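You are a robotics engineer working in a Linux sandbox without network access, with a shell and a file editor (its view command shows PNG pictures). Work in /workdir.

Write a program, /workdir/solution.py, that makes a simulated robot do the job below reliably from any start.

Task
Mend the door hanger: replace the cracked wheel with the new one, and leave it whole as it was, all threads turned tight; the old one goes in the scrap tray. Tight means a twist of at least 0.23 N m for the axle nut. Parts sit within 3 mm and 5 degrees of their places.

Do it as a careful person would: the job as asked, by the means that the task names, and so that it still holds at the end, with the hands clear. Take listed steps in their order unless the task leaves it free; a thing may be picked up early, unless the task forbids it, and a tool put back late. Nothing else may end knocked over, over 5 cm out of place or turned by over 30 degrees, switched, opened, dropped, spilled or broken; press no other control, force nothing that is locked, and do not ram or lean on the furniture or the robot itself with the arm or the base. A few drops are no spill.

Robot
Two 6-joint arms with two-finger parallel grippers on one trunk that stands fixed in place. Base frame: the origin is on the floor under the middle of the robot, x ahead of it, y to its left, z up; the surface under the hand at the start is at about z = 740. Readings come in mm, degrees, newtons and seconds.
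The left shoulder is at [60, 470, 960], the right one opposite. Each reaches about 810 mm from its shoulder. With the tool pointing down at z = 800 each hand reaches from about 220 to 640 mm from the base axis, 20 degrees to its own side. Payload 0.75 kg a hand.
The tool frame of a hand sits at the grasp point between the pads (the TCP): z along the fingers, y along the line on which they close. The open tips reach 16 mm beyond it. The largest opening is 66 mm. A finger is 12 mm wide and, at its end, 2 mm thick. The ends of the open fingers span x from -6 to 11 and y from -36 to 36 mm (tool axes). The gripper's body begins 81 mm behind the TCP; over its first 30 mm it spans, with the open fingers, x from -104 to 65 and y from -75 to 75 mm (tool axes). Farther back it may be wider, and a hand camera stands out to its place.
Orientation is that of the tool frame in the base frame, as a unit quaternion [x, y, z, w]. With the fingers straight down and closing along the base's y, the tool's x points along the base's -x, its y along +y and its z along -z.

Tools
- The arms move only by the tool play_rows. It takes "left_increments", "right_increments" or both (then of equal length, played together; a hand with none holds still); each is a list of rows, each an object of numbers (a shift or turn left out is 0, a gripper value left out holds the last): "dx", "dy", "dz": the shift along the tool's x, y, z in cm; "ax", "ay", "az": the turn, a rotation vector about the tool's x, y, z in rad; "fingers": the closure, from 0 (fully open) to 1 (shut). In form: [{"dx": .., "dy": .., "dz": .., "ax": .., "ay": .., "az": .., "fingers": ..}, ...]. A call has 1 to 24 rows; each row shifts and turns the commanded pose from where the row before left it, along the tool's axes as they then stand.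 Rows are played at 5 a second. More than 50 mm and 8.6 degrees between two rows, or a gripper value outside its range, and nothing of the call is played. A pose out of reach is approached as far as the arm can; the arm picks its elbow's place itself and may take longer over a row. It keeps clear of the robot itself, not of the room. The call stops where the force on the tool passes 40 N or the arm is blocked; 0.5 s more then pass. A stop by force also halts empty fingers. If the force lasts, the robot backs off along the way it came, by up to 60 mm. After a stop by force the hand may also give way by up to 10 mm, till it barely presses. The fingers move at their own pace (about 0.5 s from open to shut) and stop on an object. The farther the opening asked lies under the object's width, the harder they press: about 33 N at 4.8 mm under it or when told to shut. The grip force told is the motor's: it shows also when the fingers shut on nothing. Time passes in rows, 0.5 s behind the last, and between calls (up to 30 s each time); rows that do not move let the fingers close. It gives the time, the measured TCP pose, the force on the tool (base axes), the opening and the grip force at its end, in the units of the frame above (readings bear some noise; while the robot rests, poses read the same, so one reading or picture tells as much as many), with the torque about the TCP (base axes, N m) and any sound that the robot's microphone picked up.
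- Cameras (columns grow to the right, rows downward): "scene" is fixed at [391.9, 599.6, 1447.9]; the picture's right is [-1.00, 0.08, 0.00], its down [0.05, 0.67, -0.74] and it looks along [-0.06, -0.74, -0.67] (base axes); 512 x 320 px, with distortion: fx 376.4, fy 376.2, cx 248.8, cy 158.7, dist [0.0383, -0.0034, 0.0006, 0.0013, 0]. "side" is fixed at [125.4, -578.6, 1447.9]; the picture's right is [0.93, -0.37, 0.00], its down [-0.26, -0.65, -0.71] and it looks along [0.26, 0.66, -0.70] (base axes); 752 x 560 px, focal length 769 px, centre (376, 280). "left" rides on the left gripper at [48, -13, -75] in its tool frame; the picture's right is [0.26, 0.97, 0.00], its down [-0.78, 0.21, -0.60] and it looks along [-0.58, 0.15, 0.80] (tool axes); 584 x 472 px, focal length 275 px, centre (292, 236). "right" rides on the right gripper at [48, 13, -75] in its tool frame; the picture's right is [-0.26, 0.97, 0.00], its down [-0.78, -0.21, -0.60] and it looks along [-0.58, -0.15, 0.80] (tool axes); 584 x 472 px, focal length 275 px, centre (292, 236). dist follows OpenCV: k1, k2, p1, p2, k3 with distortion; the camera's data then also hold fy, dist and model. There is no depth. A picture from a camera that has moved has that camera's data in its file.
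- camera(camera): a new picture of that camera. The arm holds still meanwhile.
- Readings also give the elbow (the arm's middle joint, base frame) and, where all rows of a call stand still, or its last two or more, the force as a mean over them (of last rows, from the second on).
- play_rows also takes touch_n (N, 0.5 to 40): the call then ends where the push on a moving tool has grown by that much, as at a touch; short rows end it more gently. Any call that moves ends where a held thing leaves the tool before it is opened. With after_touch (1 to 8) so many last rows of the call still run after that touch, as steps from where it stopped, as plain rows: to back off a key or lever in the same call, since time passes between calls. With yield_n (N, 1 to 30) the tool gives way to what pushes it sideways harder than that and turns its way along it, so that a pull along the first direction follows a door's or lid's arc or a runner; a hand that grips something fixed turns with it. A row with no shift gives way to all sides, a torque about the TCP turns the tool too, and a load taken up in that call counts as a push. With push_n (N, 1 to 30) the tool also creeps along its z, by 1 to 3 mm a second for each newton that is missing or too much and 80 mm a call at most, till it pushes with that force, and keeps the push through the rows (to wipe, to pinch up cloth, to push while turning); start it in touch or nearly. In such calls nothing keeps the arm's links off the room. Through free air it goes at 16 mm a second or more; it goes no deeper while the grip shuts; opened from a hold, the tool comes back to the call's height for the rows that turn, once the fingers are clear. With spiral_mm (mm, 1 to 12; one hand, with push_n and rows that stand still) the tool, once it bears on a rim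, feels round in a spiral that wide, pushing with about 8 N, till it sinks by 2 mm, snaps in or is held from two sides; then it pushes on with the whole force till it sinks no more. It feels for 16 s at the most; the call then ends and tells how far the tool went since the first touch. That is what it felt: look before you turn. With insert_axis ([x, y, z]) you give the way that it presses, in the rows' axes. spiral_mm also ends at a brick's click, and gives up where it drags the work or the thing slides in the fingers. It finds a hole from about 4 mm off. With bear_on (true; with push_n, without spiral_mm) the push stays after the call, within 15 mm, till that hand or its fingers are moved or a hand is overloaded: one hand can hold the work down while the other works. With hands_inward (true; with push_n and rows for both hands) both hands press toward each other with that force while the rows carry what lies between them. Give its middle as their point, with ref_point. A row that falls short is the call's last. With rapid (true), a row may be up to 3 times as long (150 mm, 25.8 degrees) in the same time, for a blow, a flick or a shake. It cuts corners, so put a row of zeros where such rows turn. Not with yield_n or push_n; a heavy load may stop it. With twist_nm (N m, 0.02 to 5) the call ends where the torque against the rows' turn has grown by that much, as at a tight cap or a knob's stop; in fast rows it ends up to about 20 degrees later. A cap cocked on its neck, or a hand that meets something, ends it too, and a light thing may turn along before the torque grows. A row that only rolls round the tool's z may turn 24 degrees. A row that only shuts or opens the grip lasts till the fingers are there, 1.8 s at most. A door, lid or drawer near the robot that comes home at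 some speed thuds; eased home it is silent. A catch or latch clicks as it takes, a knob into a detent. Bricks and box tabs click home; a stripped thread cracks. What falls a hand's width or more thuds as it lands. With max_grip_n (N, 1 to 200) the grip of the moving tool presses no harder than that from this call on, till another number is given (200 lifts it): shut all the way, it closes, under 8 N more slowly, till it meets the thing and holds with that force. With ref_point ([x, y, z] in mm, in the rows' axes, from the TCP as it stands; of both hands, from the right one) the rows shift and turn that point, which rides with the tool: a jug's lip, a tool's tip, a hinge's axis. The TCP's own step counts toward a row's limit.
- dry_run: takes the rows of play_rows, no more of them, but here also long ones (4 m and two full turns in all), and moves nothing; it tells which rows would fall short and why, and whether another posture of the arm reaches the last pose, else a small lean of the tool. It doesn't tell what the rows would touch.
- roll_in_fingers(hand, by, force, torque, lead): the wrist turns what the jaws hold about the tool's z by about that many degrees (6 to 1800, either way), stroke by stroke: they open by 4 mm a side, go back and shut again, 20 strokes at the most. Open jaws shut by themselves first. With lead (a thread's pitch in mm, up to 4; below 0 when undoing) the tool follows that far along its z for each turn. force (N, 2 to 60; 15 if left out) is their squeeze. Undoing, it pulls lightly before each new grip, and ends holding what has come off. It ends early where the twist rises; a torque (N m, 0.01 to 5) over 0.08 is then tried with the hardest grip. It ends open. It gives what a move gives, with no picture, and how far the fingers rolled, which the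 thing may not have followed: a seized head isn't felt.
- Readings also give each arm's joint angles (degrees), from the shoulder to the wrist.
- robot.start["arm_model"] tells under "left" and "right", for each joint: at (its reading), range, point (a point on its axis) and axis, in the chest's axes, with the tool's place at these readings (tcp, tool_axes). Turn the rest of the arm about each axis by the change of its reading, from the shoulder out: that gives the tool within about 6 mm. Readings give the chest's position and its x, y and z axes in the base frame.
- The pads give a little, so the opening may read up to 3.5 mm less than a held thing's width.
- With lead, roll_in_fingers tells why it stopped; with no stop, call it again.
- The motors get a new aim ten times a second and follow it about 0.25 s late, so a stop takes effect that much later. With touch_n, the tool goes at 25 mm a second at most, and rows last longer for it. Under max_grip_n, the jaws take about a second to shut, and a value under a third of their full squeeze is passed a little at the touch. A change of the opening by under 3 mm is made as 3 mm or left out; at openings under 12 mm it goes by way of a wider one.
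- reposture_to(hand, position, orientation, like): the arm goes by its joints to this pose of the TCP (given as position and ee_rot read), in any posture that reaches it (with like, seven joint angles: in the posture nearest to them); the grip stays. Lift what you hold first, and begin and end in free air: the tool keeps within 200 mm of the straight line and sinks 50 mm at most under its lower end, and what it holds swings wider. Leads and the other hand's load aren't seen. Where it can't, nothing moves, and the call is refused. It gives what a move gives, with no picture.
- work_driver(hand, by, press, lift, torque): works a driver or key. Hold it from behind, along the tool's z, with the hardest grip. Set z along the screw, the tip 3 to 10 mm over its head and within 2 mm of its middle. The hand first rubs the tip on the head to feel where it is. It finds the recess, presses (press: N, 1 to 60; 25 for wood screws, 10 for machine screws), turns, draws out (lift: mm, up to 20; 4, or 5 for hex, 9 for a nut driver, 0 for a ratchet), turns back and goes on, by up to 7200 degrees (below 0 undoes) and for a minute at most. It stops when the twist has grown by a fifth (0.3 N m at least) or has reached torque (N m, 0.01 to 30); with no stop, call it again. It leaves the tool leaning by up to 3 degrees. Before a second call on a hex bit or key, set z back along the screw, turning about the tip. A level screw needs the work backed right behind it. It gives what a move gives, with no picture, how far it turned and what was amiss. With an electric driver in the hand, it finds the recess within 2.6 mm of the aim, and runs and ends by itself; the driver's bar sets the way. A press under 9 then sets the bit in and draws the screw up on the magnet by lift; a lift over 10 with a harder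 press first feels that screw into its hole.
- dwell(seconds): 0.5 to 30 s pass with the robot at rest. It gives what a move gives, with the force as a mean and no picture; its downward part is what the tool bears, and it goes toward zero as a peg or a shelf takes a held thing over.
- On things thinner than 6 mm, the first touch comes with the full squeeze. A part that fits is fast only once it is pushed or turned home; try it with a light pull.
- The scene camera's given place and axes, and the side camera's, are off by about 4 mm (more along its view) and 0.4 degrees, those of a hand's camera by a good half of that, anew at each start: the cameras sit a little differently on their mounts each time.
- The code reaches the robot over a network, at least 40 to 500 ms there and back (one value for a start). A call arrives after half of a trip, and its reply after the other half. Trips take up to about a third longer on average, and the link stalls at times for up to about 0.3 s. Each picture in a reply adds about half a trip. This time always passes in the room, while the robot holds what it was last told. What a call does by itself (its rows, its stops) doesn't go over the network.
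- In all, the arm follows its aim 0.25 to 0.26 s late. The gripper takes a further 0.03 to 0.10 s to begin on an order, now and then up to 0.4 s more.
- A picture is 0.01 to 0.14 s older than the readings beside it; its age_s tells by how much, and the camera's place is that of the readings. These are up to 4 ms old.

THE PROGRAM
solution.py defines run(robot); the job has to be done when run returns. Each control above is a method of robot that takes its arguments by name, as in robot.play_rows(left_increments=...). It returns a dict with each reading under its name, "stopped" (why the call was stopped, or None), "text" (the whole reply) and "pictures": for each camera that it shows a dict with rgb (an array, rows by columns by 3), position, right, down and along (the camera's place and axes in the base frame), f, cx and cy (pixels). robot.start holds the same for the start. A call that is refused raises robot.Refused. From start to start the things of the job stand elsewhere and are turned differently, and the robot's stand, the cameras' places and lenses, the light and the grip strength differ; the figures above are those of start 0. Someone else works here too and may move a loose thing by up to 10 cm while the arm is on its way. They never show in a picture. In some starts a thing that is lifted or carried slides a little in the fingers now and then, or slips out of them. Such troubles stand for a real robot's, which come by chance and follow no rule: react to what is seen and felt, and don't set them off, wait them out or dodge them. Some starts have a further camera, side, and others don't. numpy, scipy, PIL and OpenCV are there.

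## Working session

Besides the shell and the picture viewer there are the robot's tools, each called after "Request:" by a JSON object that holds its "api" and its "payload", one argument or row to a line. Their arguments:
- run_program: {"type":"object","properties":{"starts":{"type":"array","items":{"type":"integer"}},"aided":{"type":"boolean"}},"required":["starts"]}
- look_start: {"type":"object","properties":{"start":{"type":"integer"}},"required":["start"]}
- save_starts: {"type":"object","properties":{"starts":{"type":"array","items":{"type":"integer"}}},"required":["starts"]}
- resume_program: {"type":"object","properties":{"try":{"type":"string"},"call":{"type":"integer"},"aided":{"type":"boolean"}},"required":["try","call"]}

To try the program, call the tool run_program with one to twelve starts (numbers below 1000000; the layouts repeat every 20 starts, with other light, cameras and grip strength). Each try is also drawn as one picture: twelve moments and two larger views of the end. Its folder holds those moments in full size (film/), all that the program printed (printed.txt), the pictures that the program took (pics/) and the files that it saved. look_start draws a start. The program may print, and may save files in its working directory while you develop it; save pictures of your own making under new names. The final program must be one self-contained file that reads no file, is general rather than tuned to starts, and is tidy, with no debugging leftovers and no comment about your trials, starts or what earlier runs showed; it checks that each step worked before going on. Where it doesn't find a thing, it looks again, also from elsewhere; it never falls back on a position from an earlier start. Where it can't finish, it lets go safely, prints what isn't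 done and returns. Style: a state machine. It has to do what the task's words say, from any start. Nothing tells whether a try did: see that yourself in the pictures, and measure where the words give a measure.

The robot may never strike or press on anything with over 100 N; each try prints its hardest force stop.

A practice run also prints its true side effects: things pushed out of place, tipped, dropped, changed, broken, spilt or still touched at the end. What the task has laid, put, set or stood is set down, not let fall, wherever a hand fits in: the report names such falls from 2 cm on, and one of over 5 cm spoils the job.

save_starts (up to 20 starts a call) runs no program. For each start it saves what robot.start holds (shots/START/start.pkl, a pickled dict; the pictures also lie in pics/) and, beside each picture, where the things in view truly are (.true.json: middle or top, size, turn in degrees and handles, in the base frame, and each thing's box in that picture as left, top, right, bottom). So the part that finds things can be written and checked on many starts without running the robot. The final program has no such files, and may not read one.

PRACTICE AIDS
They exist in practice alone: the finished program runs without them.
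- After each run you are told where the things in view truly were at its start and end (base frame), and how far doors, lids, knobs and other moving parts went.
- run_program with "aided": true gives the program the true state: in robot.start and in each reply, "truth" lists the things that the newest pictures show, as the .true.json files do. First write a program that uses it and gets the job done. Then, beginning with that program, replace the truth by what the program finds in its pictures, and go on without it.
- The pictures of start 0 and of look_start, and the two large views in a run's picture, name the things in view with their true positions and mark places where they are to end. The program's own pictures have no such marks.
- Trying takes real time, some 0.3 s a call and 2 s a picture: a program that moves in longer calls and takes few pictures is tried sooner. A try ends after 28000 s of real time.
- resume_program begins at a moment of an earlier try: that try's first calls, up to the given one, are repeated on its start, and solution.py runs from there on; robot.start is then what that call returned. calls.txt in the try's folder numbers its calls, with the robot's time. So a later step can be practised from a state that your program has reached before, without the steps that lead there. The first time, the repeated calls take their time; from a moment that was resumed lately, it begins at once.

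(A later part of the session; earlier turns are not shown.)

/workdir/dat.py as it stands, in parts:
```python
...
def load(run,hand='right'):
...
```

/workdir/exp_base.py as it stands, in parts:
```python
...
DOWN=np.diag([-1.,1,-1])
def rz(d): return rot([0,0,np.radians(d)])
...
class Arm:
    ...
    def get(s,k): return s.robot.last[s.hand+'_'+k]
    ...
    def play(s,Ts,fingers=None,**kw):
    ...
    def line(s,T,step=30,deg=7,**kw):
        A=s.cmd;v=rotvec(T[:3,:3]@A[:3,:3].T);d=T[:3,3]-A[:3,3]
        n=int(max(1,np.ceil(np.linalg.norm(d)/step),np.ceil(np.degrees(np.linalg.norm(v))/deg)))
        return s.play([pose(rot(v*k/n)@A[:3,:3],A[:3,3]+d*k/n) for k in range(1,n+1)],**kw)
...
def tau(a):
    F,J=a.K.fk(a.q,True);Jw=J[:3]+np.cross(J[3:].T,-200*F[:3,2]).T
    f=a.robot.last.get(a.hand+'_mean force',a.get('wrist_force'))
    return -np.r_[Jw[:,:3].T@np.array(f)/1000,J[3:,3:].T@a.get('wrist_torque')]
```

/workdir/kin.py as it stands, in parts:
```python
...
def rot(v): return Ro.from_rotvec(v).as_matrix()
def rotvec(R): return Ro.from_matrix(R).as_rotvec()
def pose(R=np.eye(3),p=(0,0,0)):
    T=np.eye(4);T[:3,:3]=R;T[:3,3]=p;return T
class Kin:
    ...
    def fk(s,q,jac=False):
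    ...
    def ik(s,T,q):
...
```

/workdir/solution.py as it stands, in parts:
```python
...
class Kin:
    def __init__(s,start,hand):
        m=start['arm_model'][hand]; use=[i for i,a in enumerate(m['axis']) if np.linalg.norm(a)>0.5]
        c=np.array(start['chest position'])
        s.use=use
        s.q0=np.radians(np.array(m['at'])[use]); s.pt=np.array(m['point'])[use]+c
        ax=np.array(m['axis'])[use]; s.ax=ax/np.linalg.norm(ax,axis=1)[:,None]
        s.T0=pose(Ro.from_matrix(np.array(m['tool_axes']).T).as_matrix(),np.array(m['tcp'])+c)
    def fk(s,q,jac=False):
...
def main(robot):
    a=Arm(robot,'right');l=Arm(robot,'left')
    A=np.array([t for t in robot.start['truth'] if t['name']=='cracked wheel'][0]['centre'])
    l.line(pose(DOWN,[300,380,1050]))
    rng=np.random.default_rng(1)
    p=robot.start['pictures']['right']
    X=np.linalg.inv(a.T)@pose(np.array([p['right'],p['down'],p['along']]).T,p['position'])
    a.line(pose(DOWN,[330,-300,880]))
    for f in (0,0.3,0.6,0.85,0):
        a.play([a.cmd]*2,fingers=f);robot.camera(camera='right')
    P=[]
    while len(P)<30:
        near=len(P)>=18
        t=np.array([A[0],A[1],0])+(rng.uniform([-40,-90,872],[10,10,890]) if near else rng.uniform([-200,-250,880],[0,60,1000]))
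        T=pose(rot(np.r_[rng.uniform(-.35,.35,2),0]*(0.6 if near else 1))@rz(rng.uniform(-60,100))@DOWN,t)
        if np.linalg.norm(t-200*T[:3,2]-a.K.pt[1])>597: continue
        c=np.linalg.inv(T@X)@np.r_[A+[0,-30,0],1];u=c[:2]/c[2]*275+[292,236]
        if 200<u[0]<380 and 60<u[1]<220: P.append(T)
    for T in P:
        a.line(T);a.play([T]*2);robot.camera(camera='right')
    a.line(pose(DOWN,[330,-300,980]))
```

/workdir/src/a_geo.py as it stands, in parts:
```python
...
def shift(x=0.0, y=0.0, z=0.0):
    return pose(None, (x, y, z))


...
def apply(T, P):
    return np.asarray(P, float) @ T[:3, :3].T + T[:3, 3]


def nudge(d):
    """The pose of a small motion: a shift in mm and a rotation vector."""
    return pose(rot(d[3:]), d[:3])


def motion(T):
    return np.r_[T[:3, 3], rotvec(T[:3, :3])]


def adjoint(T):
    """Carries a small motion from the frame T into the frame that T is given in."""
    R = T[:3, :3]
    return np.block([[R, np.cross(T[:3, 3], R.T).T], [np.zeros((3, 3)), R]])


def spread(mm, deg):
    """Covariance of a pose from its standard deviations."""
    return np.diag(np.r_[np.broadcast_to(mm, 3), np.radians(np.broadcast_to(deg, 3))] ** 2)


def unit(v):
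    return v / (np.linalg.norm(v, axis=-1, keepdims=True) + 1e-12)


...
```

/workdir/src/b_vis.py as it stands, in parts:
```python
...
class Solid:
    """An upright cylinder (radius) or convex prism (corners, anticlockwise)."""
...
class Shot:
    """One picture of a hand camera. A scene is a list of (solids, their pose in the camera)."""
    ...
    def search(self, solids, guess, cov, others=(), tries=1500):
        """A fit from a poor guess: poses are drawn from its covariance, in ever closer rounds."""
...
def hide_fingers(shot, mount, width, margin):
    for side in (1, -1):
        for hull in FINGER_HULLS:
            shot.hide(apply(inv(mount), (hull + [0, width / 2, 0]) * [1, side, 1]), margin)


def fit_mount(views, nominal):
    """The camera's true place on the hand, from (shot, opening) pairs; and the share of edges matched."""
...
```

```bash
cd /workdir && cat > t5.py <<'E'
exec(open('kin.py').read()+open('exp_base.py').read())
class R: pass
for run in ('008_start0','008_start6'):
    L=pickle.load(open(f'runs/{run}/log.pkl','rb'));r=R();r.start=r.last=L[0][2];a=Arm(r,'right');rows=[];B=[]
    for n,k,rep in L[1:]:
        if 'time_s' in rep: r.last=rep
        for row in k.get('right_increments',[]): a.cmd=a.cmd@pose(rot([row['ax'],row['ay'],row['az']]),10*np.array([row['dx'],row['dy'],row['dz']]))
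        if n=='camera':
            q=a.q;F,J=a.K.fk(q,True);Jw=J[:3]+np.cross(J[3:].T,-200*F[:3,2]).T
            qe=q+np.radians(tau(a)*[.5,.5,.28,1.2,.85,3.3]+[0,1+.0026*Jw[2,1],0,0,0,0]);E=a.K.fk(qe)
            d=E[:3,3]-a.cmd[:3,3];w=np.degrees(rotvec(E[:3,:3]@a.cmd[:3,:3].T));Rw=rz(-np.degrees(q[0]))
            print(Rw@d,Rw@w,np.degrees(q[2]).round(),tau(a))
E
python3 t5.py; grep -m3 -n "" runs/008_start0/calls.txt; python3 -c "
import pickle
L=pickle.load(open('runs/008_start0/log.pkl','rb'));print(L[20][2]['text'])"
```

```text
[ 0.14  0.6  -0.98] [ 0.11  0.14 -0.21] 122.0 [-0.24  1.53  1.41  0.09 -0.35  0.04]
[ 0.02  0.07 -1.21] [ 0.35  0.11 -0.01] 122.0 [-0.3   1.49  1.37  0.05 -0.36  0.01]
[ 0.48  0.74 -0.33] [0.29 0.33 0.28] 122.0 [ 0.01  1.25  0.17 -0.02  0.14 -0.02]
[0.77 0.96 0.54] [-0.05  0.1   0.62] 122.0 [ 0.29  0.83  0.24 -0.11  0.04 -0.06]
[ 0.94  1.05 -0.03] [ 0.29 -0.18  0.31] 122.0 [-0.03  0.72  0.82 -0.01 -0.31 -0.02]
[-0.24  0.28  2.2 ] [0.06 0.22 0.08] 103.0 [ 0.26  1.28 -1.79 -0.1   0.32 -0.02]
[-0.27 -0.55 -0.55] [ 0.17  0.21 -0.13] 74.0 [-0.27  1.41 -0.35  0.06 -0.04 -0.01]
[-0.66 -1.17 -0.88] [0.08 0.49 0.11] 119.0 [ 0.14 -2.09  1.11  0.09 -0.19  0.09]
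[-0.38  0.28  0.54] [0.06 0.12 0.38] 32.0 [-0.23  1.49 -0.6   0.07  0.32 -0.01]
[-1.22  1.75  0.9 ] [0.31 0.07 0.18] 68.0 [-0.4  -3.04  1.11 -0.07 -0.3  -0.03]
[1.05 2.12 0.55] [-0.06  0.2  -0.1 ] 72.0 [ 0.25 -2.78  1.09 -0.11 -0.3  -0.05]
[-0.23  2.86 -1.29] [ 0.28  0.4  -0.37] 106.0 [-0.21 -2.15  1.43  0.07 -0.31  0.04]
[1.   0.23 0.3 ] [ 0.04 -0.32 -0.1 ] 85.0 [ 0.3   1.33 -1.7  -0.09  0.3  -0.05]
[-0.78  0.5  -1.01] [0.13 0.24 0.29] 119.0 [-0.1  -2.3   1.3  -0.04 -0.34 -0.04]
[0.92 0.82 1.59] [ 0.45 -0.09 -0.12] 73.0 [-0.14  1.19 -1.75  0.08  0.34 -0.05]
[-0.16 -0.02  0.87] [ 0.07  0.06 -0.1 ] 52.0 [ 0.22  1.48 -1.39 -0.06  0.34  0.05]
[ 0.67  0.14 -0.36] [0.2  0.04 0.16] 52.0 [-0.3  -1.22 -0.13  0.08  0.    0.02]
[ 0.42 -0.35 -0.97] [ 0.15  0.16 -0.34] 89.0 [ 0.12 -2.5   1.39 -0.11 -0.35 -0.04]
[-0.48  1.11  3.2 ] [-0.19 -0.11  0.1 ] 101.0 [-0.03 -2.77  0.98  0.1   0.17  0.05]
[-0.01  2.67 -2.58] [ 0.3   0.69 -0.15] 107.0 [-0.06  1.84  1.59  0.11 -0.34  0.08]
[-0.38  1.18  1.49] [0.14 0.08 0.18] 89.0 [-0.3   1.35 -1.68  0.12  0.36  0.04]
[ 1.26 -1.1   1.  ] [-0.1   0.11 -0.49] 65.0 [ 0.12  1.45 -1.39 -0.08  0.2  -0.05]
[-0.06  0.56  1.78] [-0.03 -0.11  0.16] 32.0 [ 0.4   1.31 -0.68 -0.13  0.33  0.07]
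[1.79 0.39 0.16] [ 0.18 -0.06 -0.21] 72.0 [-0.33 -2.94  0.55  0.01 -0.13 -0.03]
[-1.12 -0.3   0.34] [ 0.16  0.   -0.29] 94.0 [-0.2  -2.66  1.19  0.08 -0.24 -0.  ]
[ 1.38  2.17 -0.34] [0.17 0.37 0.1 ] 80.0 [-0.02  1.74 -1.36  0.01  0.03  0.03]
[ 0.92 -0.64 -0.82] [ 0.25  0.4  -0.16] 70.0 [-0.01 -0.59  1.3  -0.1  -0.32 -0.03]
[-0.16  1.3  -1.61] [0.24 0.24 0.18] 94.0 [-0.02 -2.54  1.35  0.07 -0.29  0.08]
[1.17 0.23 1.29] [ 0.4  -0.19 -0.19] 77.0 [-0.04  1.42 -1.71 -0.01  0.34 -0.04]
[0.54 0.43 0.36] [ 0.15  0.28 -0.27] 69.0 [ 0.17  1.7  -1.07  0.07  0.08  0.05]
[0.26 0.6  0.18] [ 0.18 -0.05  0.12] 82.0 [-0.26 -2.79  1.32  0.1  -0.34  0.07]
[0.99 1.62 2.73] [ 0.12 -0.09  0.51] 74.0 [-0.01  1.47 -1.66  0.12  0.27  0.06]
[ 1.26 -0.04  1.46] [ 0.29 -0.13 -0.22] 61.0 [-0.29  1.57 -1.44  0.09  0.32 -0.02]
[1.23 0.9  2.22] [ 0.17 -0.23 -0.01] 57.0 [ 0.26  1.39 -0.78 -0.07  0.33 -0.06]
[0.23 0.52 0.4 ] [0.21 0.16 0.37] 82.0 [ 0.11 -2.73  1.29 -0.05 -0.35  0.01]
[-0.07  0.42 -3.84] [ 0.12  0.06 -0.13] 123.0 [-0.15 -2.26  1.84 -0.   -0.33 -0.01]
[-0.6   0.31 -4.11] [ 0.29  0.13 -0.39] 123.0 [-0.24 -2.19  1.9   0.05 -0.31  0.05]
[ 0.17  0.1  -3.79] [ 0.4   0.07 -0.17] 123.0 [-0.22 -2.06  1.31  0.01 -0.3  -0.01]
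[ 0.48  0.29 -3.33] [0.17 0.03 0.09] 123.0 [ 0.16 -1.97  0.93 -0.04 -0.18 -0.02]
[ 0.26  0.17 -7.53] [-0.1   0.87  0.2 ] 123.0 [ 0.18 -0.01 -0.03 -0.08 -0.   -0.04]
[-2.71  1.   -0.49] [-0.08 -0.05 -0.03] 43.0 [ 0.37  1.79 -1.3  -0.08  0.27  0.  ]
[-1.39  0.1  -1.55] [ 0.23  0.   -0.15] 103.0 [ 0.17 -2.57  1.88  0.1  -0.38  0.09]
[-0.48  0.43 -0.01] [0.02 0.03 0.02] 35.0 [-0.23  1.69 -0.98  0.02  0.38  0.03]
[-1.32 -0.31 -2.2 ] [-0.15  0.14 -0.17] 37.0 [ 0.05  1.92  0.3  -0.03 -0.34 -0.04]
[-0.06  0.74 -1.09] [ 0.11 -0.13 -0.15] 94.0 [-0.12 -2.83  1.8   0.06 -0.35  0.02]
[-1.26 -0.28  2.89] [ 0.16 -0.4  -0.33] 59.0 [ 0.26  1.59 -1.93 -0.05  0.33 -0.01]
[-1.04  0.53 -0.76] [0.07 0.27 0.34] 105.0 [-0.11 -2.56  1.87 -0.04 -0.35 -0.05]
[-0.54  1.88  1.47] [ 0.5  -0.29 -0.01] 59.0 [-0.23  1.42 -1.51 -0.02  0.22 -0.03]
[ 0.01  1.45 -1.06] [ 0.22 -0.05 -0.02] 61.0 [ 0.01  2.15  0.2  -0.08 -0.18 -0.02]
[-0.48  1.08  2.62] [-0.2  -0.03  0.07] 80.0 [-0.03 -2.7   1.8   0.07 -0.37  0.01]
[-1.91  1.29 -1.57] [0.31 0.12 0.02] 93.0 [-0.08 -2.57  1.9   0.11 -0.33  0.07]
[ 0.69 -0.33  2.63] [ 0.19 -0.3   0.33] 73.0 [-0.32  1.47 -2.09  0.12  0.34  0.02]
[-0.3  -1.41  1.41] [ 0.18 -0.21 -0.26] 48.0 [ 0.04 -0.39  1.13 -0.06 -0.01  0.02]
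[-1.02  0.49 -0.74] [0.03 0.05 0.11] 44.0 [-0.05  1.09 -1.26  0.05 -0.13 -0.07]
[ 3.94 -1.15  2.52] [-0.01 -0.49  0.25] 73.0 [ 0.44 -3.64  1.   -0.07  0.27  0.03]
[-1.27 -0.2   5.05] [-0.02 -0.58  0.28] 54.0 [-0.1  -2.9  -2.31  0.05  0.38 -0.  ]
[-2.44 -1.78 -2.43] [ 0.19  0.19 -0.32] 104.0 [-0.29 -2.33  1.82 -0.   -0.36 -0.01]
[-0.87 -0.84  0.02] [-0.15 -0.03  0.05] 104.0 [ 0.27  1.69 -1.85 -0.03 -0.12 -0.01]
[ 1.86 -0.67  3.23] [ 0.25 -0.13 -0.34] 60.0 [-0.27  1.44 -2.05  0.1   0.37  0.08]
[-0.71 -0.39  0.97] [ 0.2  -0.2  -0.02] 76.0 [ 0.25 -3.18  1.66 -0.08 -0.35 -0.04]
[-1.76  2.4   3.35] [ 0.13 -0.42  0.4 ] 64.0 [-0.01  1.54 -2.09 -0.04  0.34  0.02]
[-1.7  -1.75  0.9 ] [ 0.15 -0.12 -0.2 ] 41.0 [-0.03  1.82 -0.71  0.04 -0.03 -0.02]
[-1.89 -0.54  0.21] [ 0.19 -0.22 -0.43] 68.0 [-0.16 -3.1   1.65  0.05 -0.35 -0.03]
[-1.41  0.01  0.31] [ 0.23 -0.03 -0.3 ] 75.0 [ 0.27 -3.01  1.63  0.03 -0.38  0.01]
[-1.31  1.5   2.53] [ 0.05 -0.16  0.04] 36.0 [ 0.34  1.69 -0.75 -0.04  0.08 -0.01]
[ 1.48 -0.9   2.12] [ 0.39 -0.3  -0.42] 45.0 [ 0.01 -3.42  0.94 -0.05 -0.32 -0.01]
[0.99 1.18 1.52] [ 0.02 -0.34  0.25] 53.0 [-0.08 -3.36  1.23  0.07 -0.34  0.06]
[0.86 1.26 1.82] [ 0.25 -0.27  0.17] 63.0 [ 0.29 -3.1   1.12 -0.03 -0.37  0.  ]
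[0.34 1.37 3.92] [ 0.35 -0.22 -0.07] 36.0 [-0.13  1.71 -1.01  0.09  0.23 -0.06]
[ 2.66 -0.62  2.7 ] [ 0.1  -0.33  0.08] 45.0 [ 0.11 -3.32  1.02  0.06 -0.34  0.02]
1:1 2.7 s play_rows
2:2 5.2 s play_rows
3:3 6.4 s play_rows
time_s: 27.2
left_position: [301.9, 380.7, 1048.2]
left_ee_rot: [-0.003, 1.0, -0.004, -0.006]
left_wrist_force: [2.2, -1.4, 0.3]
left_mean force: [3.82, -1.99, -0.13]
left_wrist_torque: [0.04, -0.07, 0.01]
left_grip_width: 66.0
left_gripper_force: 0.0
left_joint angles: [19.8, -18.7, 0.0, 111.6, 0.6, 87.7, 20.0]
left_elbow: [23.1, 482.9, 1262.9]
right_position: [314.8, -197.7, 972.1]
right_ee_rot: [-0.149, 0.97, 0.135, 0.137]
right_wrist_force: [8.2, 7.7, 0.1]
right_mean force: [7.7, 7.11, -0.08]
right_wrist_torque: [-0.18, 0.08, 0.08]
right_grip_width: 66.0
right_gripper_force: 0.0
right_joint angles: [45.3, -7.7, 0.0, 118.9, 4.2, 47.0, 25.4]
right_elbow: [73.0, -456.9, 1265.1]
right joints allow a turn about the tool's z of: [150.0, -200.0]
chest position: [0.0, -0.2, 960.3]
chest axes: [[1.0, 0.0, 0.0], [0.0, 1.0, 0.0], [0.0, 0.0, 1.0]]
```

```bash
cd /workdir && cat > e6.py <<'E'
def main(robot):
    a=Arm(robot,'right')
    T=pose(DOWN,[400,-250,850]);a.line(T);a.play([T]*4)
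    def mid():
        t=tau(a);qc=a.K.ik(a.cmd,a.q)-np.radians(t*[.5,.5,.28,1.2,.85,3.3]);a.play([a.K.fk(qc)]*5)
    mid();q0=a.q;p0=a.T[:3,3]
    def show(k): print(k,a.T[:3,3]-p0,np.degrees(a.q-q0),tau(a),robot.last['time_s'])
    for i in range(5): robot.dwell(seconds=1.5);show('dwell')
    for i in range(6): a.play([a.cmd]*6);show('zero ')
    for i in range(6): a.play([a.cmd]*6,fingers=.3*(i%2));show('fing ')
    for i in range(6): C=a.cmd;a.play([C@pose(rz(.3))]+[C]*6);show('wig.3')
    for i in range(6): C=a.cmd;a.play([C@pose(rz(2))]+[C]*6);show('wig 2')
    for i in range(6): C=a.cmd;a.play([C@pose(p=[0,0,2])]+[C]*6);show('wig z')
    for i in range(10): a.play([a.cmd@pose(p=[0,0.2,0])]*6);show('y .2 ')
E
cat kin.py exp_base.py e6.py > solution.py
```

```text
(no output)
```

Request:
{"api": "run_program", "payload": {
  "starts": [0],
  "aided": true
}}

```text
start 0: the program ran to its end; ended at 100 s after 48 calls; force stops 0; side effects: none; picture: runs/009_start0/film.png
truly, at the start (base frame, mm): new wheel middle [397.0, -204.0, 751.0], turned 19.0 degrees; cheek plate middle [470.0, -177.0, 818.0], turned -90.0 degrees; axle nut middle [470.0, -145.0, 826.0], turned -90.0 degrees; axle nut middle [470.0, -209.0, 826.0], turned -90.0 degrees; cracked wheel middle [470.0, -145.0, 794.0], turned -90.0 degrees; scrap top [355.0, 138.0, 744.0], turned -96.0 degrees; scrap tray middle [355.0, 138.0, 754.0], turned -96.0 degrees; star knob middle [340.0, 249.0, 754.0], turned 0.0 degrees; thumb nut middle [267.0, 242.0, 749.0], turned 0.0 degrees; brass liner middle [420.0, 259.0, 762.0], turned 0.0 degrees; drill bushing middle [480.0, 259.0, 763.0], turned 0.0 degrees; hanger strap middle [470.0, -93.0, 801.0], turned -90.0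 degrees; brass liner middle [420.0, 321.0, 762.0], turned 0.0 degrees; star knob middle [340.0, 329.0, 754.0], turned 0.0 degrees; thick washer middle [270.0, 305.0, 744.0], turned 0.0 degrees; stop pin middle [540.0, 259.0, 772.0], turned 0.0 degrees
truly, at the end (base frame, mm): new wheel middle [397.0, -204.0, 751.0], turned 19.0 degrees; cheek plate middle [470.0, -177.0, 818.0], turned -90.0 degrees; axle nut middle [470.0, -145.0, 826.0], turned -90.0 degrees; axle nut middle [470.0, -209.0, 826.0], turned -90.0 degrees; cracked wheel middle [470.0, -145.0, 794.0], turned -90.0 degrees; scrap top [355.0, 138.0, 744.0], turned -96.0 degrees; combination spanner middle [283.0, -180.0, 757.0], turned -88.0 degrees; hanger strap middle [470.0, -93.0, 801.0], turned -90.0 degrees; spanner rest middle [283.0, -180.0, 747.0], turned -88.0 degrees; scrap tray middle [355.0, 138.0, 754.0], turned -96.0 degrees; bolt guide middle [480.0, -460.0, 751.0], turned -84.0 degrees; nylon liner middle [348.0, -470.0, 748.0], turned -115.0 degrees; star knob middle [340.0, 249.0, 754.0], turned 0.0 degrees; thumb nut middle [267.0, 242.0, 749.0], turned 0.0 degrees; brass liner middle [420.0, 259.0, 762.0], turned 0.0 degrees; drill bushing middle [480.0, 259.0, 763.0], turned 0.0 degrees
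0.0
wig.3 [-1.3 -0.1  1. ] [ 0.08 -0.27  0.21  0.01  0.07 -0.02] [ 0.21 -0.51  0.49  0.04 -0.11 -0.  ] 52.2
wig.3 [-1.4 -0.1  1. ] [ 0.1  -0.29  0.25  0.    0.05 -0.05] [ 0.07 -0.45  0.41  0.07 -0.12  0.02] 54.3
wig 2 [-1.6  0.2  1. ] [ 0.11 -0.29  0.25  0.09  0.05  0.08] [-0.17 -0.34 -0.11  0.02 -0.03  0.  ] 56.5
wig 2 [-1.8  0.2  1. ] [ 0.08 -0.31  0.28  0.2   0.04  0.09] [-0.13 -0.64  1.21  0.04 -0.25 -0.01] 58.6
wig 2 [-2.5 -0.2  1. ] [ 0.12 -0.31  0.27  0.12  0.29 -0.13] [-0.09 -0.62 -0.42  0.05  0.04 -0.02] 60.7
wig 2 [-1.6  0.3  1. ] [ 0.12 -0.34  0.32  0.11 -0.08  0.29] [ 0.11 -0.56  1.28 -0.08 -0.33 -0.06] 62.9
wig 2 [-2.3  0.5  0.7] [ 0.25 -0.32  0.37 -0.03 -0.05  0.28] [-0.1  -0.58  1.18  0.05 -0.2   0.01] 65.0
wig 2 [-2.5  0.6  0.7] [ 0.22 -0.34  0.41  0.12 -0.06 -0.09] [-0.28 -0.94 -0.02  0.1   0.11  0.04] 67.2
wig z [-2.5  0.5  0.7] [ 0.2  -0.36  0.43  0.13 -0.07 -0.1 ] [-0.11 -0.39  0.51  0.05 -0.11 -0.  ] 69.3
wig z [-2.5  0.4  0.7] [ 0.19 -0.37  0.44  0.12 -0.07 -0.1 ] [-0.19 -0.44  0.41  0.07 -0.09  0.  ] 71.5
wig z [-2.5  0.4  0.8] [ 0.18 -0.39  0.44  0.15 -0.08 -0.12] [ 0.02 -0.72 -0.56  0.07  0.2   0.01] 73.6
wig z [-2.3  0.6  1.1] [ 0.19 -0.41  0.42  0.14 -0.1  -0.11] [ 0.04 -0.33 -0.81  0.04  0.06  0.01] 75.7
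wig z [-2.2  0.5  1.1] [ 0.18 -0.41  0.42  0.13 -0.1  -0.11] [-0.16 -0.48  0.09  0.03  0.03  0.  ] 77.9
wig z [-2.1  0.4  1.3] [ 0.16 -0.42  0.38  0.12 -0.06 -0.12] [ 0.11 -0.69 -0.88  0.05  0.34  0.01] 80.0
y .2  [-2.   0.5  1.5] [ 0.16 -0.41  0.33  0.12  0.   -0.11] [ 0.02 -0.53 -0.66 -0.01  0.12 -0.02] 82.0
y .2  [-1.9  0.6  1.6] [ 0.17 -0.42  0.31  0.13  0.   -0.11] [-0.04 -0.36 -0.47  0.04  0.1  -0.01] 83.9
y .2  [-2.1  1.2  1.8] [ 0.25 -0.44  0.3   0.15 -0.02 -0.13] [ 0.24 -0.03 -0.11  0.01 -0.03  0.05] 85.9
y .2  [-2.1  1.3  1.9] [ 0.24 -0.43  0.27  0.2   0.03 -0.15] [ 0.31 -0.   -0.16  0.03 -0.05  0.05] 87.8
y .2  [-2.1  1.5  1.9] [ 0.26 -0.42  0.25  0.21  0.02 -0.14] [ 0.22 -0.08 -0.15  0.07 -0.04  0.05] 89.7
y .2  [-2.1  1.6  2. ] [ 0.27 -0.43  0.24  0.21  0.03 -0.14] [ 0.21  0.03 -0.06  0.03 -0.03  0.04] 91.7
y .2  [-2.2  1.7  2. ] [ 0.28 -0.43  0.25  0.22  0.03 -0.14] [ 0.18 -0.09 -0.1   0.03 -0.    0.05] 93.6
y .2  [-2.2  1.8  1.9] [ 0.3  -0.41  0.24  0.21  0.02 -0.12] [ 0.11  0.06 -0.01  0.   -0.03 -0.  ] 95.6
y .2  [-2.1  1.9  2.1] [ 0.31 -0.44  0.23  0.19 -0.   -0.12] [ 0.02 -0.41 -1.01  0.05  0.32  0.03] 97.5
y .2  [-1.9  2.   2.3] [ 0.31 -0.43  0.18  0.19  0.03 -0.12] [ 0.04 -0.   -0.74  0.05  0.13  0.03] 99.5
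```

```bash
cd /workdir && head -24 runs/009_start0/printed.txt
```

```text
dwell [-0.3 -0.1 -0.2] [0.01 0.   0.04 0.   0.   0.  ] [ 0.17 -0.48  1.2  -0.06 -0.28 -0.07] 8.2
dwell [-0.5 -0.1 -0.3] [ 0.04 -0.01  0.09 -0.03 -0.03 -0.02] [ 0.18 -0.56  0.87 -0.06 -0.08 -0.03] 10.4
dwell [-0.5 -0.1 -0.2] [ 0.04 -0.03  0.09 -0.03 -0.02 -0.02] [ 0.1  -0.65  0.17 -0.04 -0.03 -0.05] 12.7
dwell [-0.5  0.  -0.1] [ 0.05 -0.04  0.08 -0.03 -0.01 -0.02] [ 0.1  -0.67  0.1  -0.07 -0.05 -0.07] 14.9
dwell [-0.5  0.   0. ] [ 0.05 -0.06  0.1  -0.03 -0.02 -0.02] [ 0.01 -0.48  0.15 -0.04 -0.   -0.05] 17.1
zero  [-0.7 -0.2  0.2] [ 0.04 -0.11  0.13 -0.03  0.01 -0.02] [ 0.07 -0.49  0.13 -0.07 -0.11 -0.06] 19.1
zero  [-0.7 -0.1  0.3] [ 0.05 -0.12  0.12 -0.03  0.01 -0.02] [ 0.01 -0.48  0.11 -0.07 -0.01 -0.06] 21.0
zero  [-0.6 -0.1  0.4] [ 0.04 -0.13  0.12  0.   -0.   -0.03] [ 0.02 -0.51  0.03 -0.05 -0.04 -0.  ] 22.9
zero  [-0.6 -0.1  0.5] [ 0.04 -0.16  0.15  0.   -0.05 -0.03] [ 0.04 -0.46  0.04 -0.07 -0.06 -0.04] 24.9
zero  [-0.6  0.   0.5] [ 0.05 -0.16  0.14  0.   -0.05 -0.13] [ 0.03 -0.35  0.07 -0.04 -0.02 -0.05] 26.8
zero  [-0.6  0.   0.6] [ 0.05 -0.17  0.14  0.   -0.04 -0.13] [ 0.04 -0.4   0.03 -0.03 -0.07 -0.04] 28.8
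fing  [-0.6  0.   0.7] [ 0.05 -0.18  0.14  0.   -0.03 -0.13] [ 0.1  -0.44 -0.01 -0.02 -0.05 -0.  ] 30.7
fing  [-0.5  0.3  0.8] [ 0.04 -0.17  0.11  0.08 -0.04 -0.11] [-0.1  -0.28  0.01  0.04 -0.05  0.  ] 32.9
fing  [-0.4 -0.1  0.9] [ 0.06 -0.19  0.1  -0.11  0.03 -0.04] [ 0.01 -0.42 -0.31  0.07 -0.05  0.01] 35.0
fing  [-0.5  0.1  1. ] [ 0.05 -0.2   0.11  0.01  0.02 -0.03] [-0.16 -0.28 -0.04  0.02 -0.05  0.  ] 37.1
fing  [-0.5  0.3  1. ] [ 0.05 -0.2   0.09  0.07  0.01 -0.04] [-0.07 -0.31 -0.03  0.06 -0.05  0.02] 39.3
fing  [-0.5 -0.1  1.1] [ 0.03 -0.19  0.06 -0.01  0.13 -0.03] [-0.01 -0.28 -0.14  0.09 -0.06  0.06] 41.4
wig.3 [-0.6 -0.1  1.1] [ 0.04 -0.2   0.08 -0.01  0.13 -0.03] [ 0.19 -0.55  0.64  0.02 -0.09 -0.02] 43.6
wig.3 [-0.8 -0.1  1.1] [ 0.05 -0.21  0.1  -0.    0.14 -0.02] [ 0.16 -0.49  0.5   0.08 -0.11  0.04] 45.7
wig.3 [-0.8  0.   1.1] [ 0.06 -0.21  0.09  0.    0.14 -0.02] [-0.1  -0.35 -0.    0.06 -0.03  0.02] 47.9
wig.3 [-0.9  0.   1.1] [ 0.07 -0.21  0.1   0.    0.14 -0.02] [ 0.17 -0.36  0.57  0.08 -0.11  0.07] 50.0
wig.3 [-1.3 -0.1  1. ] [ 0.08 -0.27  0.21  0.01  0.07 -0.02] [ 0.21 -0.51  0.49  0.04 -0.11 -0.  ] 52.2
wig.3 [-1.4 -0.1  1. ] [ 0.1  -0.29  0.25  0.    0.05 -0.05] [ 0.07 -0.45  0.41  0.07 -0.12  0.02] 54.3
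wig 2 [-1.6  0.2  1. ] [ 0.11 -0.29  0.25  0.09  0.05  0.08] [-0.17 -0.34 -0.11  0.02 -0.03  0.  ] 56.5
```

```bash
cd /workdir && python3 -c "
import pickle,numpy as np
L=pickle.load(open('runs/009_start0/log.pkl','rb'))
for n,k,r in L[1:22]: print(n,r['right_wrist_force'],r.get('right_mean force'),r['right_wrist_torque'])
for n,k,r in L[32:40]: print(n,r['right_wrist_force'],r.get('right_mean force'),r['right_wrist_torque'])
"
```

```text
play_rows [1.1, 1.2, 3.9] None [-0.2, 0.16, 0.02]
play_rows [-0.9, -0.4, 3.4] [-0.62, 0.59, 4.5] [-0.23, 0.25, 0.05]
play_rows [7.6, 3.5, 0.8] [6.44, 3.85, 0.8] [-0.13, 0.29, -0.09]
dwell [5.4, 2.8, 0.2] [5.78, 3.25, 0.36] [-0.13, 0.25, -0.07]
dwell [2.0, 2.1, -0.6] [4.76, 2.54, -0.13] [0.0, 0.1, -0.03]
dwell [1.9, 1.3, -0.8] [2.27, 1.17, -1.01] [0.0, 0.03, -0.05]
dwell [2.0, 1.9, -0.3] [2.02, 1.01, -1.12] [0.0, 0.06, -0.07]
dwell [1.6, 0.8, -0.5] [1.67, 1.04, -0.72] [0.01, 0.01, -0.05]
play_rows [2.8, 0.7, -1.0] [1.71, 0.9, -0.76] [-0.02, 0.12, -0.06]
play_rows [0.7, 0.8, -0.9] [1.5, 0.94, -0.76] [0.03, 0.03, -0.06]
play_rows [0.8, 0.8, -0.9] [1.3, 0.79, -0.91] [0.03, 0.07, 0.0]
play_rows [1.1, 1.0, -1.2] [1.26, 0.7, -0.8] [0.02, 0.08, -0.04]
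play_rows [1.0, 0.6, -0.7] [1.13, 0.63, -0.57] [0.0, 0.02, -0.05]
play_rows [1.4, 0.2, -1.9] [1.07, 0.58, -0.7] [-0.03, 0.07, -0.04]
play_rows [1.1, 0.7, -0.9] [1.11, 0.42, -0.82] [-0.01, 0.05, 0.0]
play_rows [1.2, -0.3, -0.8] [0.55, 0.64, -0.5] [-0.07, 0.02, 0.0]
play_rows [0.5, -0.3, -0.5] [-0.15, -0.14, -1.09] [-0.09, 0.0, 0.01]
play_rows [0.2, 0.3, -1.8] [0.26, 0.64, -0.55] [-0.05, 0.03, 0.0]
play_rows [0.7, 0.7, -0.7] [0.5, 0.54, -0.59] [-0.07, 0.01, 0.02]
play_rows [-0.2, 0.4, -1.2] [0.1, 0.08, -0.66] [-0.09, 0.01, 0.06]
play_rows [3.6, 1.9, -0.2] [3.92, 1.97, -0.33] [-0.08, 0.06, -0.02]
play_rows [1.3, 1.4, -1.7] [1.68, 1.92, -1.74] [-0.02, -0.14, 0.04]
play_rows [2.7, 2.6, -1.0] [2.61, 2.03, -0.18] [-0.11, 0.06, 0.0]
play_rows [2.3, 2.0, -0.2] [2.27, 2.04, -0.37] [-0.12, 0.03, 0.0]
play_rows [-0.2, -1.1, -2.4] [-0.41, -0.32, -1.91] [0.04, -0.21, 0.01]
play_rows [-0.2, -0.9, -0.8] [-2.2, -1.55, -1.46] [0.0, -0.07, 0.01]
play_rows [0.9, 1.4, -0.8] [1.21, 1.25, -0.78] [-0.01, -0.04, 0.0]
play_rows [-0.8, -1.2, -2.6] [-1.53, -1.33, -2.19] [0.14, -0.31, 0.01]
play_rows [-1.2, -1.1, -1.9] [-1.2, -0.84, -1.66] [0.07, -0.1, -0.02]
```

```bash
cd /workdir && cat > src/c_parts.py <<'E'


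# ---------------------------------------------------------------- the parts
# The world frame is the hanger's: its origin lies on the bench under the axle, y runs along the strap.
# A loose part's frame lies in the middle of its underside.

AXLE, POST = (0.0, 0.0), (0.0, -64.0)
STUD_TOP = 91.0
BENCH = [Solid('table', -20, 0, corners=box(-3000, 3000, -3000, 3000), rims='')]
FRAME = ([Solid('wood', 0, 29.0, corners=box(-39.65, 39.65, -94.7, 199.6)),
          Solid('dark', 29.0, 34.4, corners=box(-19.9, 19.9, -85, 190))]
         + [Solid('steel', 34, 46, 3.9, at=(0, y), rims='t') for y in (75, 165)]
         + [Solid('steel', 29, 30.1, 3.95, at=(x, y), rims='t') for x in (-30, 30) for y in (-80, 185)]
         + [Solid('brass', 35, 43, 13, rims='t'),
            Solid('steel', 35, 73, 6, at=AXLE, rims=''), Solid('steel', 35, 74, 8, at=POST, rims='')]
         + [Solid('steel', 73, STUD_TOP, 4.3, at=at, rims='t') for at in (AXLE, POST)])
HEXAGON = [10.0 * np.array([np.cos(a), np.sin(a)]) for a in np.radians(np.arange(0, 360, 60))]
NUT = [Solid('steel', 0, 8, corners=HEXAGON), Solid('dark', 7, 8.02, 5.4, rims='t')]
PLATE = [Solid('dark', 0.4, 7.95, corners=box(-17.6, 17.6, -49.7, 49.7))]
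OLD = [Solid('yellow', 0.8, 21.2, 28, rims='t')]


def placed(solids, T):
    """The solids of an upright part, moved to its pose."""
    out = []
    for s in solids:
        corners = None if s.radius else (s.corners - s.at) @ T[:2, :2].T
        out.append(Solid(list(PAINTS)[s.paint // 2], s.z0 + T[2, 3], s.z1 + T[2, 3], s.radius, corners,
                         T[:2, :2] @ s.at + T[:2, 3], s.rims))
    return out
E
cat > src/d_arm.py <<'E'


# ---------------------------------------------------------------- an arm

DOWN = np.diag([-1.0, 1.0, -1.0])
OPENING = 66.0
TIP = 16.0
RIGHT_MOUNT = pose(rot(np.radians([-25.66, -33.39, 100.79])), [47.7, 12.67, -75.0])
MOUNTS = {'right': RIGHT_MOUNT, 'left': np.diag([1.0, -1, 1, 1]) @ RIGHT_MOUNT @ np.diag([-1.0, 1, 1, 1])}
GIVE = np.radians([0.48, 0.5, 0.27, 1.3, 0.85, 3.3])  # how far each joint trails its aim, per N m
FRICTION = np.array([[-0.26, -2.7, -1.6, -0.1, -0.32, -0.05], [0.26, 1.5, 1.35, 0.1, 0.32, 0.05]])


class Chain:
    """Kinematics of the six joints, in the base frame."""

    def __init__(self, start, hand):
        model, chest = start['arm_model'][hand], np.array(start['chest position'])
        self.used = [i for i, axis in enumerate(model['axis']) if np.linalg.norm(axis) > 0.5]
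        self.zero = np.radians(model['at'])[self.used]
        self.limits = np.radians(model['range'])[self.used]
        self.points = np.array(model['point'])[self.used] + chest
        self.axes = unit(np.array(model['axis'])[self.used])
        self.tool = pose(rot(rotvec(np.array(model['tool_axes']).T)), model['tcp'] + chest)
        self.shoulder = self.points[1]
        self.hand_length = np.linalg.norm(self.tool[:3, 3] - self.points[4])
        self.span = np.linalg.norm(np.diff(self.points[[1, 2, 4]], axis=0), axis=1).sum()

    def forward(self, q):
        """The tool's pose and its Jacobian."""
        T, axes, points = np.eye(4), [], []
        for axis, point, R in zip(self.axes, self.points, rot(self.axes * (q - self.zero)[:, None])):
            axes.append(T[:3, :3] @ axis)
            points.append(apply(T, point))
            T = T @ pose(R, point - R @ point)
        T = T @ self.tool
        return T, np.vstack([np.cross(axes, T[:3, 3] - np.array(points)).T, np.transpose(axes)])

    def inverse(self, goal, q):
        for _ in range(40):
            T, J = self.forward(q)
            step = np.linalg.lstsq(J, np.r_[goal[:3, 3] - T[:3, 3], rotvec(goal[:3, :3] @ T[:3, :3].T)], None)[0]
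            size = np.abs(step).max()
            q = q + step * min(1.0, 0.15 / (size + 1e-12))
            if size < 1e-5:
                break
        return q


class Arm:
    """Moves one soft arm by its readings, and learns from its camera where the readings truly put it."""

    def __init__(self, robot, hand, state):
        self.robot, self.hand, self.state = robot, hand, state
        self.chain = Chain(robot.start, hand)
        self.mount = MOUNTS[hand]
        self.friction = FRICTION.copy()
        self.load = 0.0
        # Six joint offsets, then the world's place and turn in the base frame.
        self.belief = np.r_[np.zeros(6), 0, 0, 740, 0]
        self.doubt = np.r_[np.radians([1.0, 0.5, 0.5, 3, 3, 6]), 30, 30, 8, np.radians(10)]
        self.errors = self.belief.copy()
        self.cov = np.diag(self.doubt ** 2)
        self.sightings = []

    # ---- readings

    def reading(self, name):
        return np.array(self.state[f'{self.hand}_{name}'], float)

    @property
    def width(self):
        return float(self.reading('grip_width'))

    @property
    def joints(self):
        """The joint readings, made finer by the pose reading."""
        q = np.radians(self.reading('joint angles')[self.chain.used])
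        T, J = self.chain.forward(q)
        turn = Rotation.from_quat(self.reading('ee_rot')).as_matrix()
        miss = np.r_[self.reading('position') - T[:3, 3], rotvec(turn @ T[:3, :3].T)]
        weight = np.repeat([0.15, 0.001], 3) ** -2.0
        return q + np.linalg.solve(J.T @ (J * weight[:, None]) + np.eye(6) / 0.0005 ** 2, J.T @ (weight * miss))

    def torques(self, q, force=None, torque=None):
        """What the motors give beyond the arm's weight: friction, and the load on the tool."""
        T, J = self.chain.forward(q)
        wrist = J[:3] + np.cross(J[3:].T, -self.chain.hand_length * T[:3, 2]).T
        if force is None:
            force, torque = self.reading('wrist_force'), self.reading('wrist_torque')
        return -np.r_[wrist[:, :3].T @ force / 1000, J[3:, 3:].T @ torque]

    def sag(self, q):
        T = self.chain.forward(q)[0]
        out = np.linalg.norm((T[:3, 3] - self.chain.hand_length * T[:3, 2] - self.chain.shoulder)[:2])
        return np.radians([0, 1.0 - 0.0026 * out, 0, 0, 0, 0])

    # ---- where the arm truly is

    @property
    def world(self):
        """The world's pose in the base frame."""
        return pose(rot([0, 0, self.errors[9]]), self.errors[6:9])

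    def place(self, q):
        return inv(self.world) @ self.chain.forward(q + self.errors[:6])[0]

    @property
    def at(self):
        return self.place(self.joints)

    def solve(self, goal, q):
        return self.chain.inverse(self.world @ goal, q + self.errors[:6]) - self.errors[:6]

    def expect(self, q):
        """The world's pose in the camera, and how it moves with the errors."""
        T, J = self.chain.forward(q + self.errors[:6])
        back = inv(self.world)
        slope = np.zeros((6, 10))
        slope[:, :6] = -adjoint(back @ shift(*T[:3, 3])) @ J
        slope[:3, 6:9], slope[5, 9] = back[:3, :3], 1
        return inv(back @ T @ self.mount), slope

    def learn(self, q, fit):
        self.sightings.append((q, fit))
        for _ in range(3 if len(self.sightings) < 5 else 1):
            info, pull = np.diag(self.doubt ** -2.0), (self.belief - self.errors) / self.doubt ** 2
            for joints, seen in self.sightings:
                T, slope = self.expect(joints)
                miss = motion(inv(T) @ seen.T)
                weighed = slope.T @ seen.info / (1 + (len(self.sightings) > 4) * (miss @ seen.info @ miss) / 40)
                info, pull = info + weighed @ slope, pull + weighed @ miss
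            self.cov = np.linalg.inv(info)
            self.errors = self.errors + self.cov @ pull

    def slack(self, goal):
        """By how many millimetres the arm is longer than this pose needs."""
        T = self.world @ goal
        return self.chain.span - np.linalg.norm(T[:3, 3] - self.chain.hand_length * T[:3, 2] - self.chain.shoulder)

    # ---- moving

    def call(self, name, **arguments):
        reply = getattr(self.robot, name)(**arguments)
        self.state.update(reply)
        return reply

    def play(self, rows, **options):
        for first in range(0, len(rows), 24):
            reply = self.call('play_rows', **{f'{self.hand}_increments': rows[first:first + 24]}, **options)
            if reply['stopped']:
                break
        return reply

    def drive(self, path, width=None, rest=2, ease=(), **options):
        """Takes the joints through a path, aiming each far enough ahead to overcome its friction."""
        q = start = self.joints
        torque = self.torques(q)
        aim, rows = self.chain.forward(q + self.sag(q) + GIVE * torque)[0], []
        way = np.zeros(6)
        for goal in path:
            burden = self.torques(goal, np.array([0, 0, -self.load]), np.zeros(3))
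            now = np.sign(goal - q) * (np.abs(goal - q) > 1e-4)
            way = np.where(now != 0, now, way)
            torque = np.where(now > 0, self.friction[1] + burden, np.where(now < 0, self.friction[0] + burden, torque))
            torque[list(ease)] = (self.friction.mean(0) + burden)[list(ease)]
            target, q = self.chain.forward(goal + self.sag(goal) + GIVE * torque)[0], goal
            step = motion(inv(aim) @ target)
            count = int(max(np.linalg.norm(step[:3]) / 48, np.degrees(np.linalg.norm(step[3:])) / 8.4)) + 1
            for left in range(count, 0, -1):
                step = motion(inv(aim) @ target) / left
                aim = aim @ nudge(step)
                rows.append(dict(zip(('dx', 'dy', 'dz', 'ax', 'ay', 'az'), map(float, step / [10, 10, 10, 1, 1, 1]))))
        if width is not None:
            rows[0]['fingers'] = float(np.clip(1 - width / OPENING, 0, 1))
        return self.play(rows + [{'dz': 0.0}] * rest, **options)

    def go(self, *goals, pace=30.0, **options):
        """Straight lines through the poses."""
        q, path = self.joints, []
        here = self.place(q)
        for goal in goals:
            move, turn = goal[:3, 3] - here[:3, 3], rotvec(goal[:3, :3] @ here[:3, :3].T)
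            count = int(max(np.linalg.norm(move) / pace, np.degrees(np.linalg.norm(turn)) / 7)) + 1
            for share in np.arange(1, count + 1) / count:
                q = self.solve(pose(rot(share * turn) @ here[:3, :3], here[:3, 3] + share * move), q)
                path.append(q)
            here = goal
        return self.drive(path, **options)

    def miss(self, goal):
        T = self.at
        return np.r_[goal[:3, 3] - T[:3, 3], np.degrees(rotvec(goal[:3, :3] @ T[:3, :3].T))]

    def settle(self, goal, across=0.4, height=1.0, tilt=1.0, turn=0.5, tries=8):
        """Corrects until the tool is there; the last sideways steps are left to the wrist."""
        for _ in range(tries):
            miss, q = self.miss(goal), self.joints
            dbg('  settle', miss, np.degrees(self.solve(goal, q) - q), self.torques(q))
            if abs(miss[2]) > height or np.hypot(*miss[3:5]) > tilt or np.hypot(*miss[:2]) > 2.5 + across:
                self.drive([self.solve(goal, q)])
            elif np.hypot(*miss[:2]) > across or abs(miss[5]) > turn:
                J = np.kron(np.eye(2), self.world[:3, :3].T) @ self.chain.forward(q + self.errors[:6])[1]
                step = np.linalg.solve(J[[0, 1, 5], 3:], np.r_[miss[:2], np.radians(miss[5])])
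                self.drive([q + np.r_[0, 0, 0, step]])
            else:
                return True
        return False

    def grip(self, width, **options):
        self.play([{'fingers': float(np.clip(1 - width / OPENING, 0, 1))}, {'dz': 0.0}], **options)
        return self.width

    def shoot(self, margin=4):
        shot = Shot(self.robot.camera(camera=self.hand)['pictures'][self.hand])
        hide_fingers(shot, self.mount, self.width, margin)
        return shot
E
cat > dev.py <<'E'


# ---- DEV
import pickle, time
np.set_printoptions(precision=2,suppress=True,linewidth=220)
LOG=[];DBG=[]
def dbg(*a):
    DBG.append('[%d] '%(len(LOG)-1)+' '.join(str(round(float(x),2)) if isinstance(x,(float,np.floating)) else str(x) for x in a))
def say(*a): dbg(*a);print(DBG[-1])
class Rec:
    def __init__(s,robot): s.r=robot; s.start=robot.start; s.Refused=robot.Refused; s.last=robot.start; LOG.append(('start',{},robot.start))
    def __getattr__(s,n):
        def f(**k):
            r=getattr(s.r,n)(**k); LOG.append((n,k,{a:b for a,b in r.items() if a!='pictures'}))
            if r.get('stopped'): dbg('STOPPED',r['stopped'])
            s.last=r
            return r
        return f
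def run(robot):
    robot=Rec(robot)
    try: main(robot)
    finally:
        pickle.dump(LOG,open('log.pkl','wb'));open('dbg.txt','w').write('\n'.join(DBG)+'\n')
E
cat > e7.py <<'E'
def tool(x,y,z,yaw=0,lean=(0,0)): return pose(rot(np.radians([*lean,0]))@rz(yaw)@DOWN,(x,y,z))
def extra(r): return [l for l in r['text'].split('\n') if not l.startswith(('left_','right_','chest','time_s','right joints','left joints','truth'))]
def truth(robot,name): return [(t['centre'],t['yaw'],t['tilt']) for t in robot.last.get('truth',[]) if t['name']==name]
def setup(robot):
    st=dict(robot.start);a=Arm(robot,'right',st);l=Arm(robot,'left',st)
    A=[t for t in robot.start['truth'] if t['name']=='cracked wheel'][0]['centre']
    a.belief[6:8]=a.errors[6:8]=A[:2]
    l.go(tool(300,380,310))
    a.mount,s=fit_mount([(Shot(robot.start['pictures']['right']),a.width)],a.mount);say('mount',s,a.mount[:3,3])
    return a,l
FULL=FRAME+placed(PLATE,shift(0,-32,74))+placed(OLD,shift(0,0,43))+placed(NUT,shift(0,0,82))+placed(NUT,shift(0,-64,82))
def sight(a,M,wide=False):
    sh=a.shoot();q=a.joints;T,S=a.expect(q);cov=S@a.cov@S.T+spread(1,.3)
    if not a.sightings: Ad=adjoint(a.at@shift(0,0,-50));cov=Ad@spread(5,[2,2,5])@Ad.T
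    f=sh.search(M,T,cov) if wide else sh.fit(M,T,cov)
    m=motion(inv(T)@f.T);p0=a.at
    if f.share>.7: a.learn(q,f)
    dbg('sight',f.share,f.count,m@f.info@m,(inv(f.T)@inv(a.mount)-p0)[:3,3],(a.at-p0)[:3,3],np.degrees(a.errors[:6]),a.errors[6:9],np.degrees(a.errors[9]))
    return sh
def calib(a):
    for T in (tool(-90,-70,190,0,(0,-5)),tool(-30,-110,150,70),tool(-40,-20,140,-40,(8,-8)),tool(-20,-50,135,20,(0,6))):
        a.go(T);sight(a,FULL,True)
def main(robot):
    a,l=setup(robot);calib(a)
    a.go(tool(0,-64,115),width=34);a.settle(tool(0,-64,115));sight(a,FULL)
    G=tool(0,-64,99.5);a.go(G,pace=5);say(a.settle(G,height=.6),a.miss(G));sight(a,FULL)
    say('grip',a.grip(0),a.miss(G),a.reading('gripper_force'));sight(a,FULL)
    pickle.dump((a.errors,a.mount,a.cov,a.sightings and 0),open('cal.pkl','wb'))
    for i in range(4):
        r=a.play([{'az':-np.radians(5)}]*3+[{'dz':0}]);say('roll',a.miss(G),a.width,a.reading('wrist_torque'),extra(r))
    sight(a,FULL);say(truth(robot,'axle nut'))
    for i in range(3):
        r=a.call('roll_in_fingers',hand='right',by=-720,lead=-1.5,force=20);say(a.miss(G),a.width,extra(r),r['time_s'])
        sight(a,FULL);say(truth(robot,'axle nut'))
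E
cat src/[a-d]_*.py dev.py e7.py > solution.py
```

```text
(no output)
```

Request:
{"api": "run_program", "payload": {
  "starts": [0],
  "aided": true
}}

```text
start 0: the program ran to its end; ended at 251 s after 38 calls; force stops 0; side effects: hr cheek is still touched; picture: runs/010_start0/film.png
truly, at the start (base frame, mm): new wheel middle [397.0, -204.0, 751.0], turned 19.0 degrees; cheek plate middle [470.0, -177.0, 818.0], turned -90.0 degrees; axle nut middle [470.0, -145.0, 826.0], turned -90.0 degrees; axle nut middle [470.0, -209.0, 826.0], turned -90.0 degrees; cracked wheel middle [470.0, -145.0, 794.0], turned -90.0 degrees; scrap top [355.0, 138.0, 744.0], turned -96.0 degrees; scrap tray middle [355.0, 138.0, 754.0], turned -96.0 degrees; star knob middle [340.0, 249.0, 754.0], turned 0.0 degrees; thumb nut middle [267.0, 242.0, 749.0], turned 0.0 degrees; brass liner middle [420.0, 259.0, 762.0], turned 0.0 degrees; drill bushing middle [480.0, 259.0, 763.0], turned 0.0 degrees; hanger strap middle [470.0, -93.0, 801.0], turned -90.0 degrees; brass liner middle [420.0, 321.0, 762.0], turned 0.0 degrees; star knob middle [340.0, 329.0, 754.0], turned 0.0 degrees; thick washer middle [270.0, 305.0, 744.0], turned 0.0 degrees; stop pin middle [540.0, 259.0, 772.0], turned 0.0 degrees
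truly, at the end (base frame, mm): new wheel middle [397.0, -204.0, 751.0], turned 19.0 degrees; cheek plate middle [469.0, -178.0, 818.0], turned -91.0 degrees; axle nut middle [469.0, -145.0, 826.0], turned -90.0 degrees; axle nut middle [468.0, -209.0, 829.0], turned -28.0 degrees; cracked wheel middle [469.0, -145.0, 794.0], turned -90.0 degrees; scrap top [355.0, 138.0, 744.0], turned -96.0 degrees; hanger strap middle [469.0, -93.0, 801.0], turned -91.0 degrees; combination spanner middle [283.0, -180.0, 757.0], turned -88.0 degrees; spanner rest middle [283.0, -180.0, 747.0], turned -88.0 degrees; leaflet middle [692.0, -88.0, 873.0], turned -106.0 degrees; bolt guide middle [480.0, -460.0, 751.0], turned -84.0 degrees; star knob middle [340.0, 329.0, 754.0], turned 0.0 degrees; nylon liner middle [348.0, -470.0, 748.0], turned -115.0 degrees; thick washer middle [270.0, 365.0, 744.0], turned 0.0 degrees; brass liner middle [420.0, 321.0, 762.0], turned 0.0 degrees; thick washer middle [270.0, 305.0, 744.0], turned 0.0 degrees
[1] mount 0.99 [ 51.63  12.27 -78.72]
[24] False [-0.28 -0.7   1.33 -0.22  0.18 -0.07]
[26] grip 16.1 [-0.57  0.19  1.46 -0.04  0.16 -0.05] 33.1
[28] roll [ -0.46   0.14   1.47  -0.01   0.19 -14.27] 16.1 [-0.1   0.25 -0.15] []
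[29] roll [ -0.53   0.09   1.35  -0.01   0.22 -29.56] 16.1 [ 0.04  0.05 -0.09] []
[30] roll [ -0.46   0.04   1.38   0.01   0.2  -44.57] 16.1 [-0.17  0.31 -0.06] []
[31] roll [ -0.44  -0.05   1.34   0.02   0.22 -59.4 ] 16.1 [-0.07  0.16 -0.07] []
[32] [([470.0, -145.0, 826.0], -90.0, 0), ([470.0, -209.0, 826.0], -31.0, 0)]
[33] [   1.76    0.27    0.57   -0.43   -0.29 -178.24] 46.6 ['fingers rolled: -215.0', 'strokes: 6'] 108.8
[34] [([469.0, -145.0, 826.0], -90.0, 0), ([468.0, -209.0, 827.0], 178.0, 0)]
[35] [  -2.61   -0.43    1.06    0.38   -1.07 -168.6 ] 65.8 ['stopped: the force on the tool changed by as much as was asked; the commanded pose is now the measured one', 'fingers rolled: -321.0', 'strokes: 3'] 174.4
[36] [([469.0, -145.0, 826.0], -91.0, 0), ([468.0, -209.0, 829.0], 153.0, 0)]
[37] [ -0.62  -1.76   0.71   0.11   1.9  160.14] 65.8 ['stopped: the force on the tool changed by as much as was asked; the commanded pose is now the measured one', 'fingers rolled: -210.0', 'strokes: 4'] 251.0
[38] [([469.0, -145.0, 826.0], -90.0, 0), ([468.0, -209.0, 829.0], -28.0, 0)]
```

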